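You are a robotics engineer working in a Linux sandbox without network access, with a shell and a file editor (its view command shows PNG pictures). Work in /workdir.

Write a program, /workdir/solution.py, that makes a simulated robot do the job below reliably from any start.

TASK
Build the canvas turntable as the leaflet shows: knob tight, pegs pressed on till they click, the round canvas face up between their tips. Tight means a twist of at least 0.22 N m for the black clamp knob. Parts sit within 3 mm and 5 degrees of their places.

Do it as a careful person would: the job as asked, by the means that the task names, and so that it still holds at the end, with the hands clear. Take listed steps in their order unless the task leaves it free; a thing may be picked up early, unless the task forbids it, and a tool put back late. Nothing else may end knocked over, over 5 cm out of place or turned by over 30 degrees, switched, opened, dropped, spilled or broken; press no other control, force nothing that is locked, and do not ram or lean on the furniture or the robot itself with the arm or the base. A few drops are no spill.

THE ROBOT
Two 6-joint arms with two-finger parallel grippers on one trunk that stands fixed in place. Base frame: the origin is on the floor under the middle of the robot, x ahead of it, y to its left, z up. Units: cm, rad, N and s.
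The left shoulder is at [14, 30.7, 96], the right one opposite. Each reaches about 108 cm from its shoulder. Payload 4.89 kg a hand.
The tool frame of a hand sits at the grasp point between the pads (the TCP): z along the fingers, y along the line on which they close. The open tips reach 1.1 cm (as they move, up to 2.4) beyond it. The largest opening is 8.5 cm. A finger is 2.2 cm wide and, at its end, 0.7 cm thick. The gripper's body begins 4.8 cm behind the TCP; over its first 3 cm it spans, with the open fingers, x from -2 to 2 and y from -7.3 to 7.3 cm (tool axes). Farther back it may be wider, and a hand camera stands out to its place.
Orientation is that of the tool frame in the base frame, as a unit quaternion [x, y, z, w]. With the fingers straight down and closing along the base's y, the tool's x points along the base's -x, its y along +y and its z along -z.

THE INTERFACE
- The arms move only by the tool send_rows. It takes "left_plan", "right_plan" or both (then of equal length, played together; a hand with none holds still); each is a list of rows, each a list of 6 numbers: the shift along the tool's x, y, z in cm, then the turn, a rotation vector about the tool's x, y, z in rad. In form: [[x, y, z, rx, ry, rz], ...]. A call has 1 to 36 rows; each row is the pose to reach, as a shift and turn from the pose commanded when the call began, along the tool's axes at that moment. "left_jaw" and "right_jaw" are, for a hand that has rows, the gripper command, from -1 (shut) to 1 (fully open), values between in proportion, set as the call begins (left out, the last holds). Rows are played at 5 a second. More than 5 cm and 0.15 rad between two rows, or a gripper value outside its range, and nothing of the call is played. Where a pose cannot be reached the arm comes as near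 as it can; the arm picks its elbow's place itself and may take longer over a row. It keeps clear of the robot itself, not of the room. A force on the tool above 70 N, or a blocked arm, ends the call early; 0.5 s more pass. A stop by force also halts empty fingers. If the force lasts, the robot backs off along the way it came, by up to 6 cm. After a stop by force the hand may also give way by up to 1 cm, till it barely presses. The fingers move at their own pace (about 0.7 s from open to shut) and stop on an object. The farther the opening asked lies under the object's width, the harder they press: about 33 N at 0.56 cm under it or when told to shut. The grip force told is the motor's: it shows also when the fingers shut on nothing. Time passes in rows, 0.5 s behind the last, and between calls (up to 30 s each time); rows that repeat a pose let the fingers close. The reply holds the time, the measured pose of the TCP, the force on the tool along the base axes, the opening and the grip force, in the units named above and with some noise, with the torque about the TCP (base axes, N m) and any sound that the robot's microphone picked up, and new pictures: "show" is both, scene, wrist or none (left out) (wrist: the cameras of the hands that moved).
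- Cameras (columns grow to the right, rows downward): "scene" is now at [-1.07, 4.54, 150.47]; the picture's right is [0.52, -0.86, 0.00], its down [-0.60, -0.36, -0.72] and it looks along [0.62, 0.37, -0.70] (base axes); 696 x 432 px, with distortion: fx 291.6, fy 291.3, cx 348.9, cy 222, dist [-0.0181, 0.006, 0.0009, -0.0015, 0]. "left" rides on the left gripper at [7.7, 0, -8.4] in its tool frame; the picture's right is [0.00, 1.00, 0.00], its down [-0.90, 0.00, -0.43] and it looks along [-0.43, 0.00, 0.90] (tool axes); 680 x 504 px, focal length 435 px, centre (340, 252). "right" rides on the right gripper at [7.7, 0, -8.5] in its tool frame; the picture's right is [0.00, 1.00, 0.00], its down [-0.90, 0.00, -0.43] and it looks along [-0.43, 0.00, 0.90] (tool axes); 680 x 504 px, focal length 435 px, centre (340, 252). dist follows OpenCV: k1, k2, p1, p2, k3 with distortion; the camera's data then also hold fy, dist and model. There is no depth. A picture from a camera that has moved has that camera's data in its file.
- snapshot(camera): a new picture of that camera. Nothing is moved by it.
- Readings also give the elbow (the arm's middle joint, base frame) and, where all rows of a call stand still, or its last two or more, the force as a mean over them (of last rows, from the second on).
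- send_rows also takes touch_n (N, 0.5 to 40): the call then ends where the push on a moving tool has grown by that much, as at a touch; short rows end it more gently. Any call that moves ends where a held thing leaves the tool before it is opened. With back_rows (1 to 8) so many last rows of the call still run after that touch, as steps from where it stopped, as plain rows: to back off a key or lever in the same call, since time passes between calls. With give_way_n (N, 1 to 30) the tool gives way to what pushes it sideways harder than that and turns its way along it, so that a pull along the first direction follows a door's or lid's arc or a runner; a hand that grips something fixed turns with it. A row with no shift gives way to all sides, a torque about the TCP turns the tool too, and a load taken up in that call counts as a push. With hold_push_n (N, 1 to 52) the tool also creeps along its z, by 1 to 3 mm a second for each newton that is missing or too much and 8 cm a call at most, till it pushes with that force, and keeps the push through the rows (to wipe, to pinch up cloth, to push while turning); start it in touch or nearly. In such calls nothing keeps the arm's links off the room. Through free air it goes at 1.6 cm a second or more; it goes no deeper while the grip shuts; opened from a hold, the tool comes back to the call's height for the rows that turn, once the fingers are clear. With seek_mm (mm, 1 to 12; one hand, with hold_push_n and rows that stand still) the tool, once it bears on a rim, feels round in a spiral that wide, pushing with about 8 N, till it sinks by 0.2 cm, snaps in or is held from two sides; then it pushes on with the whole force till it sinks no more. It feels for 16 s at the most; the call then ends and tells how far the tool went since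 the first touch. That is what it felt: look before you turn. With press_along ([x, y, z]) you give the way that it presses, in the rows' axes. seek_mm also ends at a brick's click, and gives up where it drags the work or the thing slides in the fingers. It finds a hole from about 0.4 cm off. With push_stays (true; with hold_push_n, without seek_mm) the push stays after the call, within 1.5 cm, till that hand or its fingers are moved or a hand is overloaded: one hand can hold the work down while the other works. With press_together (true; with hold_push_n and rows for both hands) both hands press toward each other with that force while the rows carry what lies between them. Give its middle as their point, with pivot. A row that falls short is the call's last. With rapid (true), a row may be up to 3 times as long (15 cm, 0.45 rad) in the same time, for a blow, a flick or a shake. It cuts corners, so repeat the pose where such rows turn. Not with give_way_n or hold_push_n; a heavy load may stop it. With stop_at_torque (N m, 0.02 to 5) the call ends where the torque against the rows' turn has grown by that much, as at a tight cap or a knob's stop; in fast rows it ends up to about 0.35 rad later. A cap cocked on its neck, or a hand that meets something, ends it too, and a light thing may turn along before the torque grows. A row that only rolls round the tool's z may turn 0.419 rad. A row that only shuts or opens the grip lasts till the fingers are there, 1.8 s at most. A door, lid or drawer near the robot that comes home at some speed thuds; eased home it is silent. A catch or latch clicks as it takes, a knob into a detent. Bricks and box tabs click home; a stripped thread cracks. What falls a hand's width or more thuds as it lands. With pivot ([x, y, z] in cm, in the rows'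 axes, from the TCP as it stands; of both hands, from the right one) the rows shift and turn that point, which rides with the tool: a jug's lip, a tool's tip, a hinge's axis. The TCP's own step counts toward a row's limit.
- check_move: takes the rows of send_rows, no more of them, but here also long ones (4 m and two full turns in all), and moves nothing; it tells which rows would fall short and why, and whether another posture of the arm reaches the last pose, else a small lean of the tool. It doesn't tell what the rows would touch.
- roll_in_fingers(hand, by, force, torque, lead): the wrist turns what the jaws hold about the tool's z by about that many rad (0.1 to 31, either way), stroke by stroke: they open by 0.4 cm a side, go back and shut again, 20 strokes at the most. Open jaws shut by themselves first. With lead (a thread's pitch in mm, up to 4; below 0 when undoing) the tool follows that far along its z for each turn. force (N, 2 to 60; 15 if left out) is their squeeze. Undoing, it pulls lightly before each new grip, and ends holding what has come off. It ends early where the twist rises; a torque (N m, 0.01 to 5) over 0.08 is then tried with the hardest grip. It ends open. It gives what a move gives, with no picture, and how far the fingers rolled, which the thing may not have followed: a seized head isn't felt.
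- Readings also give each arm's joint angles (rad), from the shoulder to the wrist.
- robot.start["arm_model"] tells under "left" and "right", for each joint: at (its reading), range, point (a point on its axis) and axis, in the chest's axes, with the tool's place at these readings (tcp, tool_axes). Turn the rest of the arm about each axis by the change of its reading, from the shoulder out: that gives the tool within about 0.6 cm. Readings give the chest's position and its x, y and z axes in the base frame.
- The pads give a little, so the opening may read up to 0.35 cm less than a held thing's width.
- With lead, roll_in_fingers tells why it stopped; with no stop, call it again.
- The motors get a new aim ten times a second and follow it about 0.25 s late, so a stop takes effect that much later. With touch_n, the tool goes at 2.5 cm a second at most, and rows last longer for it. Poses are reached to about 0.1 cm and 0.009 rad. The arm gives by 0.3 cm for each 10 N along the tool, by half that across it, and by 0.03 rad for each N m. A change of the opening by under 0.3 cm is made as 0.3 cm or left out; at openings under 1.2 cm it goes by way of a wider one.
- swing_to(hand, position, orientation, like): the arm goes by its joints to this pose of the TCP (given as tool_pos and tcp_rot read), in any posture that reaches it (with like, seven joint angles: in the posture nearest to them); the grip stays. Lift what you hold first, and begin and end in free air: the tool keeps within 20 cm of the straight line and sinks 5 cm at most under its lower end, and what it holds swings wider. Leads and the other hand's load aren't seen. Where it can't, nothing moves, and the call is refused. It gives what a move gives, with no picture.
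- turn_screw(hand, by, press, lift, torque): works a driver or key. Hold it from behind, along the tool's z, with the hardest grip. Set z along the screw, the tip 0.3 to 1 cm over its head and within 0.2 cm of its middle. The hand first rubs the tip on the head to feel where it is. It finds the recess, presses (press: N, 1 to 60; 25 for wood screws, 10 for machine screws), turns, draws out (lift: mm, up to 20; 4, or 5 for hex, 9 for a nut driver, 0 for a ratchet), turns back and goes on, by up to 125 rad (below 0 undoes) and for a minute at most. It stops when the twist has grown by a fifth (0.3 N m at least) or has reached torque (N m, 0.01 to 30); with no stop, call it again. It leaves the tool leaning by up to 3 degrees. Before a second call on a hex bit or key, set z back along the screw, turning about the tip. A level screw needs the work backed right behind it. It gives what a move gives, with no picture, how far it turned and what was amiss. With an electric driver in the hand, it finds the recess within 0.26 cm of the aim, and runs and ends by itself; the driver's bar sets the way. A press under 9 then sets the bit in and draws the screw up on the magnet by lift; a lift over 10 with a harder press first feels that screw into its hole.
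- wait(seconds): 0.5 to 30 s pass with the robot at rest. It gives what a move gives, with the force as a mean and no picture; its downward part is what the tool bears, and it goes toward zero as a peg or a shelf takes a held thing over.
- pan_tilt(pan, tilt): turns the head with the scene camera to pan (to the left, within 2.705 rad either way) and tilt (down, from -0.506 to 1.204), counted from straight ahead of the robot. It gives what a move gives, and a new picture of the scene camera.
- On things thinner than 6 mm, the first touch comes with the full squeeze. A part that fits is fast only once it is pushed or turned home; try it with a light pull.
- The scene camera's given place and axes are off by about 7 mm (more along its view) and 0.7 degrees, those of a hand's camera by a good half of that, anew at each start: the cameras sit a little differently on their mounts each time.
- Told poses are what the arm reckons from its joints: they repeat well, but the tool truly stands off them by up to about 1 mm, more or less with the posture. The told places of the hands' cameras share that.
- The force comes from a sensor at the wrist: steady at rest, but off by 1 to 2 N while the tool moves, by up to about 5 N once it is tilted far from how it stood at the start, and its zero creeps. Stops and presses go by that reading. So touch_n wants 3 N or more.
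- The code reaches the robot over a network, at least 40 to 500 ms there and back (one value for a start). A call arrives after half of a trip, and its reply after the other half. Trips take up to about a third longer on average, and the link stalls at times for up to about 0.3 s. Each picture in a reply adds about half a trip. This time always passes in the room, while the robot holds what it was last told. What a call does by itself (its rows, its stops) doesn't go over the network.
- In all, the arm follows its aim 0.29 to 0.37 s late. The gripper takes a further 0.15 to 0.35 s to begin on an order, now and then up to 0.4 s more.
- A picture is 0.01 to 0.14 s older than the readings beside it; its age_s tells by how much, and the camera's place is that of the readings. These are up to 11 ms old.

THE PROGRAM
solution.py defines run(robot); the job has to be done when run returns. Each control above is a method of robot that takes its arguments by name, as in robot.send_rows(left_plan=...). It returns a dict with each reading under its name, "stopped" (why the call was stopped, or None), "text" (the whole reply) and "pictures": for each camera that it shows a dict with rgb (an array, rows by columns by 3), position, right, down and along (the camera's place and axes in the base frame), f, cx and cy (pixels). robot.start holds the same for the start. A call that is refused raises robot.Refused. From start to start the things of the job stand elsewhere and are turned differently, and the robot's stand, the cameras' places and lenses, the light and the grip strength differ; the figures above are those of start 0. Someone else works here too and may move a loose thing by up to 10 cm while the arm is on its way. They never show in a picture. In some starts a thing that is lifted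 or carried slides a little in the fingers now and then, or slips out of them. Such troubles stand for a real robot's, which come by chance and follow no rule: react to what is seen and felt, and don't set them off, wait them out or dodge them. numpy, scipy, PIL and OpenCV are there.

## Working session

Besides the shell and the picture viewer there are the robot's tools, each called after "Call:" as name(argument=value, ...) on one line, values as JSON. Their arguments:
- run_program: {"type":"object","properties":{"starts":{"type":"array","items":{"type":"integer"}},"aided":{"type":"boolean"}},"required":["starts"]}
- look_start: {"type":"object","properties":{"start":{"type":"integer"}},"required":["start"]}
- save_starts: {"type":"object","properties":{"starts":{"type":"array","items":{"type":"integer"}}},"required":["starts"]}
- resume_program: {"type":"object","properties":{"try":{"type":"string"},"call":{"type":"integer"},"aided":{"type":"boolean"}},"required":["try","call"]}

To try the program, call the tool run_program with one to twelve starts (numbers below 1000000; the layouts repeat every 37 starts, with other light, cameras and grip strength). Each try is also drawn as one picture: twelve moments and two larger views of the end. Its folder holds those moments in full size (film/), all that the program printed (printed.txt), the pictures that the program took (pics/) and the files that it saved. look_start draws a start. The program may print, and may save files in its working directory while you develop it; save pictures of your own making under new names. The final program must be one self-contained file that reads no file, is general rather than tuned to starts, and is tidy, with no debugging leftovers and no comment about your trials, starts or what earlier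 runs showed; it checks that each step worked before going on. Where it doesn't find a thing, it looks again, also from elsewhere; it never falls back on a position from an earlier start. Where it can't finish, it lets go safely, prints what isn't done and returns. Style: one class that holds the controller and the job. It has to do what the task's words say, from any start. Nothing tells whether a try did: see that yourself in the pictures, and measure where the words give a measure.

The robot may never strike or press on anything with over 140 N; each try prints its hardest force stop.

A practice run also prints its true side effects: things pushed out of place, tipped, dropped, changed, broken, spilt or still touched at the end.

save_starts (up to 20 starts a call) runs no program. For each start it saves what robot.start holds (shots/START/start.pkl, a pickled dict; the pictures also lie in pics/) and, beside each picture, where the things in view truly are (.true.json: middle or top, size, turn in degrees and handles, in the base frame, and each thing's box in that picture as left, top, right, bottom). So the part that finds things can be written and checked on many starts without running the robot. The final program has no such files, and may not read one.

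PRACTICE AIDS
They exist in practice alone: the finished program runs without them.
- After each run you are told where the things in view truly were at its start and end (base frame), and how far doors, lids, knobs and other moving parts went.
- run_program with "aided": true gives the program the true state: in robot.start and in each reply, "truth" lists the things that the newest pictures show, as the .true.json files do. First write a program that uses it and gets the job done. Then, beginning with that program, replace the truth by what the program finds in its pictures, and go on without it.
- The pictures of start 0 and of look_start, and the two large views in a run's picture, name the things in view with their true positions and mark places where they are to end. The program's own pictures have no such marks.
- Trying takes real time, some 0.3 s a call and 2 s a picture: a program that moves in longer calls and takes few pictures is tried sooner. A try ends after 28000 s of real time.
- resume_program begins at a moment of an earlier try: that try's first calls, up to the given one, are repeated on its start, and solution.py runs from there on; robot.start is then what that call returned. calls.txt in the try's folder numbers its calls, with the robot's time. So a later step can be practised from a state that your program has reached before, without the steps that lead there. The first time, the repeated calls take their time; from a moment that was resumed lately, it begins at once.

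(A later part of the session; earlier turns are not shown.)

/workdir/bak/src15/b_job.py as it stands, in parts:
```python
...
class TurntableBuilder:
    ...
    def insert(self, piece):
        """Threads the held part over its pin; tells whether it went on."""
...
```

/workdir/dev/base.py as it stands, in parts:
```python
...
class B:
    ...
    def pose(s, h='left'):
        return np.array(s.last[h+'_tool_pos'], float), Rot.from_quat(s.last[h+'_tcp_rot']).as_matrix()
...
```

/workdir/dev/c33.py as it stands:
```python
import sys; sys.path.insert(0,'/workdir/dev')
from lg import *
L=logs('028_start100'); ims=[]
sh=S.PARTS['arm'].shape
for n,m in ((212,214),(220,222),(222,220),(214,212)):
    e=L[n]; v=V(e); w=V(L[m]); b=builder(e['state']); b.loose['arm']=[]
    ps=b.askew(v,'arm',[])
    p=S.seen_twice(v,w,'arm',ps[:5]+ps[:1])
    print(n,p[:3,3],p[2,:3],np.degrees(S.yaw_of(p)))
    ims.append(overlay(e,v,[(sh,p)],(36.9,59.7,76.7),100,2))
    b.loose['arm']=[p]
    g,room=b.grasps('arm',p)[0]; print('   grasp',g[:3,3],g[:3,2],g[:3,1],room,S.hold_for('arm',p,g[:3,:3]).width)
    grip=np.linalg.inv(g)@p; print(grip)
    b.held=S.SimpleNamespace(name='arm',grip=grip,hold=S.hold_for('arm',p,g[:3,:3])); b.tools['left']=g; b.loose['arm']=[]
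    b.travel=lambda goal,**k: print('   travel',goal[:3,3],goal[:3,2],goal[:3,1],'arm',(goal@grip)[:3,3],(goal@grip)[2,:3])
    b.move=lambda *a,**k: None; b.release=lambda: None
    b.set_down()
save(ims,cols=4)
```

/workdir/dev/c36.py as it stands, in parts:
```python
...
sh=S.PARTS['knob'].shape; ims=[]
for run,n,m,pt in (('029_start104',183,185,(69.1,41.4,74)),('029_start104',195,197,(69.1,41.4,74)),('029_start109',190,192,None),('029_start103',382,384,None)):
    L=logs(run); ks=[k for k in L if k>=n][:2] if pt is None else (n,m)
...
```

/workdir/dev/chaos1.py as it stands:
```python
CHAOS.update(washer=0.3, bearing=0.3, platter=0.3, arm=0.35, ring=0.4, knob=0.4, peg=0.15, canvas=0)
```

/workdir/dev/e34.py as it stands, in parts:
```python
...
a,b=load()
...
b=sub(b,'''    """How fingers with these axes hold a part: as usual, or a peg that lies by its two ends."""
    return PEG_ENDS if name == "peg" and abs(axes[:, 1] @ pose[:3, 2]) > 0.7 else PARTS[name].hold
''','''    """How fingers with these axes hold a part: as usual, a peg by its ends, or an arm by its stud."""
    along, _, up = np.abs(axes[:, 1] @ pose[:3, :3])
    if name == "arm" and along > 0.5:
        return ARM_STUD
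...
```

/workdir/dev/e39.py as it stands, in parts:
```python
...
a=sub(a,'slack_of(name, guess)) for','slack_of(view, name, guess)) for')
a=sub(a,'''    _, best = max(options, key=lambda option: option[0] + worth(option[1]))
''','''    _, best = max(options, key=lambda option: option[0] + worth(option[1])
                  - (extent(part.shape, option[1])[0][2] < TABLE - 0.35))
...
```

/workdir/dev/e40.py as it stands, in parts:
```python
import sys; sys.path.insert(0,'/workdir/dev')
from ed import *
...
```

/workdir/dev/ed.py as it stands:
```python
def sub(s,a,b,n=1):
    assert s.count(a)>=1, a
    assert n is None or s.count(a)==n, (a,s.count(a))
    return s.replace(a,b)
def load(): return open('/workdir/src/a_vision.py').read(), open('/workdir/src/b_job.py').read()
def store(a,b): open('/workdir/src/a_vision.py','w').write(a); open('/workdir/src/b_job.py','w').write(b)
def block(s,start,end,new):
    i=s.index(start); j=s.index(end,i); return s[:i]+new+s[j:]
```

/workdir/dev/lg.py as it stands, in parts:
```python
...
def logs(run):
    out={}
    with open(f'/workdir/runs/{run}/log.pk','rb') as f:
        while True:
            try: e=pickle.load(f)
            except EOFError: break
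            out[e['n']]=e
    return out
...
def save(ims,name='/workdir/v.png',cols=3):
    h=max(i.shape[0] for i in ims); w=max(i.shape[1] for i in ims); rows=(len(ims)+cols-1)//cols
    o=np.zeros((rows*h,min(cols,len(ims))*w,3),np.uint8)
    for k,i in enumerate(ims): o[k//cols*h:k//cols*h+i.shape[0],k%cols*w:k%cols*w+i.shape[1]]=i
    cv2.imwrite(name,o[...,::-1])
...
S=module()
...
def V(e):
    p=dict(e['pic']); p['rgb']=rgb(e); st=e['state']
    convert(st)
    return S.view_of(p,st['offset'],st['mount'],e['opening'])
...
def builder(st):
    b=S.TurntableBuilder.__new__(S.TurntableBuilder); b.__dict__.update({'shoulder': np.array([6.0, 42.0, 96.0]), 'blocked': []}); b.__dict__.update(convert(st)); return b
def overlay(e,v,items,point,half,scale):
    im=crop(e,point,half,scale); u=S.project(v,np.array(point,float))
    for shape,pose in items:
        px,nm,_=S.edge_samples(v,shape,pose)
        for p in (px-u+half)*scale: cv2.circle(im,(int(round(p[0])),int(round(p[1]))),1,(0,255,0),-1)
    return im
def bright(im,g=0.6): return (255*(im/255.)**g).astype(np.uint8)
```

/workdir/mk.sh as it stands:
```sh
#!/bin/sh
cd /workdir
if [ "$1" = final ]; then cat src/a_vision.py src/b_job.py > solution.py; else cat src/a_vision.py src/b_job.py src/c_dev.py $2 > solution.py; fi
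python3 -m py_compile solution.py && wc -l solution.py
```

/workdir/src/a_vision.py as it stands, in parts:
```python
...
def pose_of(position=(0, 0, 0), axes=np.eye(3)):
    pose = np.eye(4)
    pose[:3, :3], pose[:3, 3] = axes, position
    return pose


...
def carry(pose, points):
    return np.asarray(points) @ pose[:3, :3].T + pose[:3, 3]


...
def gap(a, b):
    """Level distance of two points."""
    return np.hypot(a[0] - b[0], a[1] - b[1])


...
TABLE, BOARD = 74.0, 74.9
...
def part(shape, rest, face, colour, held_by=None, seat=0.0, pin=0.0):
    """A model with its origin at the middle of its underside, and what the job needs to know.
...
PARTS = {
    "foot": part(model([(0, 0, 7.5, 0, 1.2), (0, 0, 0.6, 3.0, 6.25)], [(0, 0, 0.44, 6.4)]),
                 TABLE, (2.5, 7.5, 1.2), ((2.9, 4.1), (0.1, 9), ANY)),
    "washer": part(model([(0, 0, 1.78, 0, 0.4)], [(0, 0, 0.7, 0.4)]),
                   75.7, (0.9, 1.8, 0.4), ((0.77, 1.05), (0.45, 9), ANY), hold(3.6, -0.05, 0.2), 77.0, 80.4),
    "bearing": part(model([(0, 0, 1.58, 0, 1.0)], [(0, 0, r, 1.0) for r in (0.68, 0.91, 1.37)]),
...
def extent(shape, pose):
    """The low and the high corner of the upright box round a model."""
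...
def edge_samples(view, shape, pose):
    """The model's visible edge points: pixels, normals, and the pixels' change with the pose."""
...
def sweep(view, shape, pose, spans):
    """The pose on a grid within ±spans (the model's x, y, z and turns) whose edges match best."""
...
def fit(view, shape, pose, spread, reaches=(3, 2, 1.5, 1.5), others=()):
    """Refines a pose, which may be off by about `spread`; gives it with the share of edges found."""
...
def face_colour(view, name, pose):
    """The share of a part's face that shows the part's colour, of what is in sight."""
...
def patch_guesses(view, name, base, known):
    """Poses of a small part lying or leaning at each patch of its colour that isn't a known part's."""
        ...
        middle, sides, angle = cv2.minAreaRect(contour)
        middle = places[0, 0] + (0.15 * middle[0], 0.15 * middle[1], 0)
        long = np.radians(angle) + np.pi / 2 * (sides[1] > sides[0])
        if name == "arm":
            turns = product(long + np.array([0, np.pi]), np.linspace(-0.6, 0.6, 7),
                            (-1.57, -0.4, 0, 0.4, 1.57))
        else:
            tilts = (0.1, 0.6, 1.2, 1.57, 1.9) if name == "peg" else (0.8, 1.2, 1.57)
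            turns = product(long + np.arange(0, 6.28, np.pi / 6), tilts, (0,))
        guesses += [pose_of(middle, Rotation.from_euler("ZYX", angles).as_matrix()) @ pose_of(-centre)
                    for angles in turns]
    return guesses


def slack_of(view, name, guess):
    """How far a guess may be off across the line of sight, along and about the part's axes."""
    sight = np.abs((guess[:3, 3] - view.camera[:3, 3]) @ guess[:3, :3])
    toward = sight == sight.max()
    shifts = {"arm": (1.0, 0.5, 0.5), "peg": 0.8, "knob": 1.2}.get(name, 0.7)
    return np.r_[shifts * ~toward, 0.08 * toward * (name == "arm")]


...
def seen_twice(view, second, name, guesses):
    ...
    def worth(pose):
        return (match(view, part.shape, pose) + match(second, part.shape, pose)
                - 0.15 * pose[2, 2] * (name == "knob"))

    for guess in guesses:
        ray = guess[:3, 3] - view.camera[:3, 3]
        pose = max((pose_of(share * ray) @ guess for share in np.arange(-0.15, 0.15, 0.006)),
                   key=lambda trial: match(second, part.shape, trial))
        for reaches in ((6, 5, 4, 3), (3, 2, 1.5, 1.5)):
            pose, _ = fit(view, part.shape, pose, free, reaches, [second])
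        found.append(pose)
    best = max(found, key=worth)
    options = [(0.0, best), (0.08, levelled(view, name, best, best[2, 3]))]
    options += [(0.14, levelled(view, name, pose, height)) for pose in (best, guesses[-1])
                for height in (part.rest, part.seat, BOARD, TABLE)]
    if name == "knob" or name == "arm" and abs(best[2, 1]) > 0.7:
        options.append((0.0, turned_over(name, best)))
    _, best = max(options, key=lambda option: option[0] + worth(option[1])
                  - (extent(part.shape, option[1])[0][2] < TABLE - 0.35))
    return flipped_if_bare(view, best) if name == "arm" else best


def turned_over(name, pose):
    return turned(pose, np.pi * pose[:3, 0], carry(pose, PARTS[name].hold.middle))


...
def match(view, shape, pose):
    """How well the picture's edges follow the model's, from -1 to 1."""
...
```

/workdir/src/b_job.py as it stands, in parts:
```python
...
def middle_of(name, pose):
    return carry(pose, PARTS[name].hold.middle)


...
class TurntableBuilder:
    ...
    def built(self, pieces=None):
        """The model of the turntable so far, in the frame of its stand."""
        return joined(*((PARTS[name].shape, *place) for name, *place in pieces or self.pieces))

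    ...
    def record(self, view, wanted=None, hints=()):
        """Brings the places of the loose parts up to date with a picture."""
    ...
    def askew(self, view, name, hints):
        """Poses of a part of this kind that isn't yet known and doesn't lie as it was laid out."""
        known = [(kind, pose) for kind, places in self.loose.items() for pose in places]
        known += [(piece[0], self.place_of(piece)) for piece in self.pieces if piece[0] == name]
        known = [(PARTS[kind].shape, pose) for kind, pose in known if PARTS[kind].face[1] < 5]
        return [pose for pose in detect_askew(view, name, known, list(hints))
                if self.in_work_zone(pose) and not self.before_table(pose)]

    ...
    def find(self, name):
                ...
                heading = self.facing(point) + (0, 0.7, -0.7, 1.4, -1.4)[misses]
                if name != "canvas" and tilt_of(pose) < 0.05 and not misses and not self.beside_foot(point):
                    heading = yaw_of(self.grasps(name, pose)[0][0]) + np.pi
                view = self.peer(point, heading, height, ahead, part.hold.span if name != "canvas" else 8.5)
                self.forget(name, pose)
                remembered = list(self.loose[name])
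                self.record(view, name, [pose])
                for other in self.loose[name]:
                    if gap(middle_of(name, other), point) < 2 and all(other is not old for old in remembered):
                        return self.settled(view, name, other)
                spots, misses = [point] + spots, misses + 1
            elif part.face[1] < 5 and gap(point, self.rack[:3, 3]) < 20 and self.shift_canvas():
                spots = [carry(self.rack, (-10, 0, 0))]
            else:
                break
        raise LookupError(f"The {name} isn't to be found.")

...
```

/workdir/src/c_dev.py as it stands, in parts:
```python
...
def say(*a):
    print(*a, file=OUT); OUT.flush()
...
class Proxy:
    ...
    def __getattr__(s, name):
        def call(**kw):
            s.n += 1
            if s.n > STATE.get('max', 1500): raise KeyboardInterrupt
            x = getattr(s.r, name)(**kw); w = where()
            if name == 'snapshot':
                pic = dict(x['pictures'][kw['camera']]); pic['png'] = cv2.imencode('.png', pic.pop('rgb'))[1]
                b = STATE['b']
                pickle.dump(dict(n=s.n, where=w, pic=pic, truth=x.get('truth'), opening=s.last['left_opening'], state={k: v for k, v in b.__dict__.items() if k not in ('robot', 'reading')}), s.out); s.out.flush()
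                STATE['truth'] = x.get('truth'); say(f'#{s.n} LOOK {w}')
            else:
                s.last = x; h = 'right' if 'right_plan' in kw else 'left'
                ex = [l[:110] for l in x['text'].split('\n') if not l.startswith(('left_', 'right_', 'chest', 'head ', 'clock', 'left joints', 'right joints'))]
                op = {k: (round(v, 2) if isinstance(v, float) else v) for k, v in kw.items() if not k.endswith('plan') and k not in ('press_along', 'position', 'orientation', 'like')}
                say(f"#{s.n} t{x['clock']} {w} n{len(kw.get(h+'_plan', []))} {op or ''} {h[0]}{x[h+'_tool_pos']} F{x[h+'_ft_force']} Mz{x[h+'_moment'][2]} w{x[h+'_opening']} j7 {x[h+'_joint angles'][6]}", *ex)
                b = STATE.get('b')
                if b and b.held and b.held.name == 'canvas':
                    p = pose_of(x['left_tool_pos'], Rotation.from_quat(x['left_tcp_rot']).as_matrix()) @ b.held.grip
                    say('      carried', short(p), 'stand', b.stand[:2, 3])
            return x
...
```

```bash
cd /workdir; cat > dev/c38.py <<'EOF'
import sys; sys.path.insert(0,'/workdir/dev')
from lg import *
sh=S.PARTS['knob'].shape; ims=[]
L=logs('029_start104')
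for n,m in ((183,185),(195,197)):
    e=L[n]; v=V(e); w=V(L[m]); b=builder(e['state']); b.loose['knob']=[]
    b.record(v,'knob'); pose=b.loose['knob'][0]; b.loose['knob']=[]
    ps=b.askew(v,'knob',[pose])
    for g in ps[:5]+[pose]:
        ray=g[:3,3]-v.camera[:3,3]
        p=max((S.pose_of(s*ray)@g for s in np.arange(-.15,.15,.006)),key=lambda t:S.match(w,sh,t))
        for r in ((6,5,4,3),(3,2,1.5,1.5)): p,_=S.fit(v,sh,p,[1,1,1,.15,.15,0],r,[w])
        o=S.turned_over('knob',p)
        print(g[:3,3],g[2,2].round(2),'->',p[:3,3],p[2,2].round(3),np.array([S.match(x,sh,q) for q in (p,o) for x in (v,w)]))
L=logs('029_start103')
T=S.pose_of((53.54,45.1,76.02),S.Rotation.from_rotvec(np.cross(S.UP,(-0.74,-0.68,0))*np.pi/2/1.005).as_matrix())
for n in (241,245,249,253):
    e=L[n]; v=V(e); b=builder(e['state']); v.blockers.append((b.built(),b.stand))
    p,s=S.fit(v,sh,T,[.3,.3,.3,.1,.1,0]); print(n,round(s,2),round(S.match(v,sh,p),2),round(S.face_colour(v,'knob',p),2),p[:3,3])
    gs=S.patch_guesses(v,'knob',75.2,[]); print('   ',[S.carry(g,(0,0,.9)) for g in gs[::36]])
    ims.append(bright(overlay(e,v,[(sh,p)],(52.8,44.4,76),90,2)))
save(ims,cols=5)
EOF
python3 dev/c38.py
```

```text
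[69.33 41.06 74.03] 0.97 -> [69.29 41.31 73.64] 0.986 [0.87 0.8  0.61 0.6 ]
[69.55 41.34 74.05] 0.96 -> [69.32 41.43 73.61] 0.985 [0.86 0.85 0.6  0.59]
[69.07 41.47 73.43] 1.0 -> [69.09 41.42 73.52] 1.0 [0.79 0.7  0.81 0.72]
[69.07 41.47 73.43] 1.0 -> [69.09 41.42 73.52] 1.0 [0.79 0.7  0.81 0.72]
[69.07 41.47 73.43] 1.0 -> [69.09 41.42 73.52] 1.0 [0.79 0.7  0.81 0.72]
[69.17 41.41 73.6 ] 1.0 -> [69.09 41.42 73.52] 1.0 [0.79 0.7  0.81 0.72]
[69.57 41.25 74.09] 0.97 -> [69.34 41.39 73.58] 0.985 [0.86 0.82 0.59 0.62]
[69.11 41.46 73.43] 1.0 -> [69.11 41.42 73.49] 1.0 [0.8  0.73 0.79 0.75]
[69.11 41.46 73.43] 1.0 -> [69.11 41.42 73.49] 1.0 [0.8  0.73 0.79 0.75]
[69.11 41.46 73.43] 1.0 -> [69.11 41.42 73.49] 1.0 [0.8  0.73 0.79 0.75]
[69.39 41.25 73.55] 0.96 -> [69.4  41.26 73.57] 0.964 [0.75 0.75 0.52 0.57]
[69.19 41.41 73.58] 1.0 -> [69.11 41.42 73.49] 1.0 [0.8  0.73 0.8  0.75]
241 0.52 0.34 1.0 [53.54 45.07 75.95]
    [array([52.13, 44.87, 76.2 ]), array([53.85, 30.25, 76.2 ])]
245 0.66 0.57 1.0 [53.54 45.08 75.91]
    [array([52.22, 44.54, 76.2 ]), array([34.33, 47.96, 76.2 ])]
249 0.59 0.52 1.0 [53.57 45.13 75.92]
    [array([52.63, 44.59, 76.2 ]), array([23.75, 47.96, 76.2 ])]
253 0.57 0.37 1.0 [53.57 44.99 75.93]
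    [array([52.66, 44.92, 76.2 ]), array([60.76, 22.87, 76.2 ])]
```

```bash
cd /workdir; cat > dev/c39.py <<'EOF'
import sys; sys.path.insert(0,'/workdir/dev')
from lg import *
sh=S.PARTS['knob'].shape
L=logs('029_start103')
for n in (245,249,253):
    e=L[n]; v=V(e); b=builder(e['state']); v.blockers.append((b.built(),b.stand))
    gs=S.patch_guesses(v,'knob',75.2,[]); gs=[S.sweep(v,sh,g,S.slack_of(v,'knob',g)) for g in gs]
    print(n)
    for g in sorted(gs,key=lambda g:-S.match(v,sh,g))[:7]:
        free=[1,1,1,.15,.15,0]
        p,s=S.fit(v,sh,S.fit(v,sh,g,free,(5,4,3,2))[0],free)
        print('  ',S.carry(g,(0,0,.9)),g[:3,2],round(S.match(v,sh,g),2),'->',S.carry(p,(0,0,.9)),p[:3,2],round(s,2),round(S.match(v,sh,p),2),S.face_colour(v,'knob',p),len(S.edge_samples(v,sh,p)[0]))
EOF
python3 dev/c39.py
```

```text
245
   [52.7  44.23 75.9 ] [0.   0.72 0.7 ] 0.4 -> [52.78 44.27 75.65] [0.01 0.7  0.71] 0.39 0.41 1.0 115
   [34.57 49.25 76.2 ] [0.71 0.71 0.  ] 0.37 -> [34.84 49.05 76.72] [ 0.71  0.7  -0.04] 0.5 0.44 0.15873015873015872 153
   [52.71 44.4  76.57] [-0.62 -0.36  0.7 ] 0.33 -> [52.97 44.51 75.64] [-0.6  -0.41  0.69] 0.38 0.37 1.0 98
   [52.56 44.55 76.39] [-0.36 -0.62  0.7 ] 0.32 -> [52.77 44.55 75.89] [-0.47 -0.55  0.69] 0.35 0.34 0.9838709677419355 103
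   [52.49 44.1  75.96] [0.36 0.62 0.7 ] 0.32 -> [52.59 44.22 75.82] [0.27 0.59 0.76] 0.36 0.31 1.0 129
   [52.55 44.08 76.73] [-0.62  0.36  0.7 ] 0.3 -> [52.73 44.25 76.04] [-0.56  0.31  0.77] 0.36 0.36 1.0 109
   [34.56 49.25 76.2 ] [-0.71 -0.71  0.  ] 0.29 -> [34.68 49.19 76.33] [-0.71 -0.71  0.04] 0.43 0.32 1.0 174
249
   [52.68 44.55 76.2 ] [-0.36 -0.62  0.7 ] 0.32 -> [52.78 44.62 75.93] [-0.4  -0.56  0.72] 0.34 0.35 1.0 95
   [52.68 44.29 76.09] [-0.62 -0.36  0.7 ] 0.31 -> [52.69 44.35 76.11] [-0.6  -0.41  0.68] 0.31 0.28 1.0 99
   [52.7  44.21 75.84] [0.   0.72 0.7 ] 0.3 -> [52.79 44.31 75.81] [-0.08  0.69  0.72] 0.38 0.34 1.0 120
   [52.61 44.13 76.42] [-0.62  0.36  0.7 ] 0.3 -> [52.56 44.15 76.43] [-0.5   0.38  0.78] 0.31 0.33 1.0 118
   [52.73 44.36 76.31] [-0.72  0.    0.7 ] 0.3 -> [53.05 44.6  75.58] [-0.67 -0.1   0.74] 0.32 0.28 1.0 97
   [52.65 44.49 76.02] [-0.47 -0.81  0.36] 0.29 -> [52.7  44.56 75.95] [-0.44 -0.83  0.35] 0.33 0.3 1.0 126
   [52.74 44.32 76.12] [-0.81 -0.47  0.36] 0.27 -> [52.88 44.46 75.91] [-0.8  -0.52  0.29] 0.32 0.27 1.0 127
253
   [52.71 44.99 76.24] [0.47 0.81 0.36] 0.27 -> [52.69 45.12 77.05] [0.48 0.8  0.37] 0.3 0.23 0.7435897435897436 94
   [59.72 23.23 75.34] [-0.36  0.62  0.7 ] 0.25 -> [59.54 23.36 75.51] [-0.31  0.64  0.7 ] 0.32 0.25 0.6349206349206349 66
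   [52.75 44.92 76.2 ] [0.   0.93 0.36] 0.25 -> [52.97 44.78 75.76] [-0.08  0.92  0.38] 0.28 0.24 0.9487179487179487 84
   [52.93 45.03 75.97] [-0.36 -0.62  0.7 ] 0.24 -> [52.92 45.13 76.41] [-0.42 -0.55  0.72] 0.3 0.2 1.0 71
   [53.33 46.15 76.2 ] [0.87 0.5  0.  ] 0.23 -> [53.1  46.35 75.84] [ 0.82  0.57 -0.01] 0.33 0.25 0.0 124
   [52.94 44.71 76.42] [0.   0.72 0.7 ] 0.23 -> [52.71 44.84 76.87] [0.17 0.73 0.66] 0.33 0.29 0.8333333333333334 86
   [52.62 44.67 76.44] [0.36 0.62 0.7 ] 0.23 -> [52.72 44.81 76.71] [0.17 0.73 0.67] 0.34 0.3 0.875 86
```

```bash
cd /workdir; cat > dev/e41.py <<'EOF'
import sys; sys.path.insert(0,'/workdir/dev')
from ed import *
a,b=load()
a=sub(a,'''            turns = product(long + np.arange(0, 6.28, np.pi / 6), tilts, (0,))
''','''            turns = [(long + yaw, tilt, 0) for tilt in tilts
                     for yaw in np.arange(0, 6.28, np.pi / (16 if tilt == 1.57 else 6))]
''')
a=sub(a,'''        found.append(pose)
    best = max(found, key=worth)
''','''        found.append(pose)
        if name == "knob" or name == "arm" and abs(pose[2, 1]) > 0.7:
            found.append(turned_over(name, pose))
    best = max(found, key=worth)
''')
a=sub(a,'''    if name == "knob" or name == "arm" and abs(best[2, 1]) > 0.7:
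        options.append((0.0, turned_over(name, best)))
''','')
a=sub(a,'''    _, best = max(options, key=lambda option: option[0] + worth(option[1])
                  - (extent(part.shape, option[1])[0][2] < TABLE - 0.35))
''','''    _, best = max(options, key=lambda option: option[0] + worth(option[1]))
''')
a=sub(a,'''        return (match(view, part.shape, pose) + match(second, part.shape, pose)
                - 0.15 * pose[2, 2] * (name == "knob"))
''','''        return (match(view, part.shape, pose) + match(second, part.shape, pose)
                - 0.15 * pose[2, 2] * (name == "knob") - 0.3 * (extent(part.shape, pose)[0][2] < TABLE - 0.35))
''')
store(a,b)
EOF
python3 dev/e41.py; time python3 dev/c34.py | grep -v "^ *\[\[\|^ \["; python3 dev/c33.py | grep "^2"; python3 dev/c31.py | tail -30
```

```text
[array([69.17, 41.41, 73.6 ])]
183 [69.16 41.44 75.92] [-0.03  0.01 -1.  ] 0.00760048446412139
   grasp [69.95 40.6  76.39] [-0.55  0.55 -0.62] [-0.44  0.44  0.78] 1.7947246754123387 0.08293533325195312
   travel [73.03 32.03 81.1 ] [ 0.3   0.55 -0.77] [-0.34 -0.69 -0.63] knob [73.25 32.46 79.95] [0.69 0.72 0.  ]
3.60597562789917
[array([69.19, 41.41, 73.58])]
195 [69.17 41.45 75.89] [-0.02  0.01 -1.  ] -0.0010230005307870671
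   grasp [69.45 40.3  76.37] [-0.2   0.76 -0.62] [-0.16  0.6   0.78] 1.956666421037247 0.0810844898223877
   travel [73.05 32.04 81.13] [ 0.3   0.54 -0.79] [-0.35 -0.7  -0.62] knob [73.25 32.46 79.95] [ 0.24  0.97 -0.  ]
3.6028029918670654
239 [] []
241 [(array([50.81, 46.17, 82.31]), np.float64(-0.11))] []
245 [(array([52.1 , 49.1 , 78.97]), np.float64(-0.06))] [(array([53.57, 45.09, 75.84]), np.float64(-0.01))]
247 [(array([58.35, 44.03, 78.27]), np.float64(0.24))] [(array([53.53, 45.12, 75.85]), np.float64(-0.0))]
249 [(array([41.23, 42.12, 79.37]), np.float64(-0.12))] [(array([53.61, 45.15, 75.81]), np.float64(-0.0))]
253 [(array([49.21, 47.02, 82.59]), np.float64(0.36))] []
287 [(array([62.13, 30.04, 75.36]), np.float64(0.32))] []
365 [(array([53.66, 45.85, 75.1 ]), np.float64(-0.02))] [(array([53.5 , 45.24, 75.66]), np.float64(0.0))]
212 [38.14 59.49 76.77] [-0.18  0.98  0.05] -146.26144626330833
020_start54 287 peg [79.15 15.24 74.9 ] tilt 0 mid [79.15 15.24 76.75] ([79.1, 15.3, 77.2], 0) 1.4
020_start54 295 peg [79.21 15.23 74.9 ] tilt 0 mid [79.21 15.23 76.75] ([79.1, 15.3, 77.2], 0) 1.4
020_start54 303 peg [79.21 15.22 74.9 ] tilt 0 mid [79.21 15.22 76.75] ([79.1, 15.3, 77.2], 0) 1.3
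024_start57 282 peg [51.38 57.17 75.19] tilt 90 mid [52.53 58.62 75.2 ] ([52.9, 59.1, 75.2], 90) 3.0
024_start57 312 peg [51.57 57.03 75.17] tilt 89 mid [52.71 58.49 75.21] ([53.1, 58.9, 75.2], 90) 3.1
024_start57 327 peg [62.45 42.74 75.21] tilt 90 mid [63.9  41.59 75.22] ([64.4, 41.3, 75.2], 90) 3.3
025_start57 293 peg [51.39 57.18 75.27] tilt 90 mid [52.54 58.62 75.26] ([52.9, 59.1, 75.2], 90) 2.1
025_start57 309 peg [62.45 42.73 75.17] tilt 91 mid [63.9  41.58 75.15] ([64.4, 41.3, 75.2], 90) 3.4
025_start57 371 peg [75.27 17.94 76.  ] tilt 88 mid [75.54 19.77 76.05] ([75.7, 20.2, 76.1], 90) 3.4
028_start100 214 arm not found
028_start100 222 arm [38.14 59.44 76.77] tilt 88 mid [37.18 59.28 76.62] ([36.9, 59.7, 76.7], 87) 6.2
028_start100 230 arm [38.64 59.81 75.74] tilt 88 mid [37.68 59.64 75.91] ([36.9, 59.7, 76.7], 87) 5.8
028_start100 238 arm not found
028_start100 246 arm not found
028_start100 254 arm not found
028_start100 296 arm [38.15 59.47 76.82] tilt 87 mid [37.19 59.31 76.68] ([36.9, 59.7, 76.7], 87) 9.4
028_start101 103 washer [65.18 53.91 76.41] tilt 17 mid [65.25 53.91 76.6 ] ([65.1, 53.9, 76.6], 16) 3.1
028_start102 168 ring [74.19 39.52 76.83] tilt 90 mid [73.77 39.95 76.83] ([73.8, 39.9, 76.9], 90) 4.1
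028_start102 178 ring [73.35 40.37 76.94] tilt 90 mid [73.77 39.94 76.93] ([73.8, 39.9, 76.9], 90) 4.3
028_start102 359 peg [63.95 48.24 81.23] tilt 0 mid [63.95 48.24 83.08] ([64.0, 48.2, 83.5], 0) 3.2
028_start102 424 canvas [77.99 49.01 74.49] tilt 4 mid [77.96 49.06 75.29] ([78.0, 49.0, 75.3], 176) 2.3
028_start103 39 washer [46.74 73.02 78.48] tilt 0 mid [46.74 73.02 78.68] ([46.7, 72.9, 78.7], 0) 3.3
028_start103 53 washer [45.54 74.18 78.49] tilt 0 mid [45.54 74.18 78.69] ([45.6, 74.1, 78.7], 0) 3.7
028_start103 66 washer [44.54 74.77 78.54] tilt 0 mid [44.54 74.77 78.74] ([44.5, 74.7, 78.7], 0) 3.8
028_start103 87 washer [44.82 77.43 76.58] tilt 89 mid [45.   77.34 76.58] ([44.3, 77.1, 76.6], 73) 2.9
028_start103 97 washer [44.45 77.13 76.56] tilt 73 mid [44.28 77.23 76.62] ([44.3, 77.1, 76.6], 73) 2.6
028_start103 107 washer [44.43 77.11 76.68] tilt 74 mid [44.26 77.2  76.73] ([44.3, 77.1, 76.6], 73) 2.5
028_start103 178 platter [53.21 71.33 75.32] tilt 14 mid [53.6  70.89 78.49] ([53.7, 70.7, 78.3], 14) 14.2
028_start107 322 peg [80.09 41.26 76.11] tilt 93 mid [78.69 42.46 76.03] ([78.3, 42.8, 76.1], 92) 3.8
028_start107 338 peg [73.42 32.21 76.07] tilt 91 mid [71.57 32.07 76.04] ([71.2, 32.1, 76.1], 90) 4.3
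real	0m41.175s
user	1m2.143s
sys	0m0.138s
Traceback (most recent call last):
  File "/workdir/dev/c33.py", line 17, in <module>
    b.set_down()
    ~~~~~~~~~~^^
  File "sol", line 1315, in set_down
  File "sol", line 1204, in first_in_reach
  File "sol", line 1204, in <genexpr>
  File "sol", line 836, in can_reach
  File "sol", line 823, in way_to
AttributeError: 'TurntableBuilder' object has no attribute 'reading'. Did you mean: 'steadying'?
```

```bash
cd /workdir; python3 - <<'EOF'
import sys; sys.path.insert(0,'/workdir/dev')
from ed import *
a,b=load()
b=sub(b,'if gap(middle_of(name, other), point) < 2 and','if gap(middle_of(name, other), point) < 3 and')
store(a,b)
c=open('src/c_dev.py').read()
c=c.replace("            if name == 'snapshot':","            if name == 'check_move': say(f'#{s.n} CHECK {w}', x['text'][:90])\n            elif name == 'snapshot':")
open('src/c_dev.py','w').write(c)
EOF
./mk.sh dev dev/chaos1.py
```

```text
1917 solution.py
```

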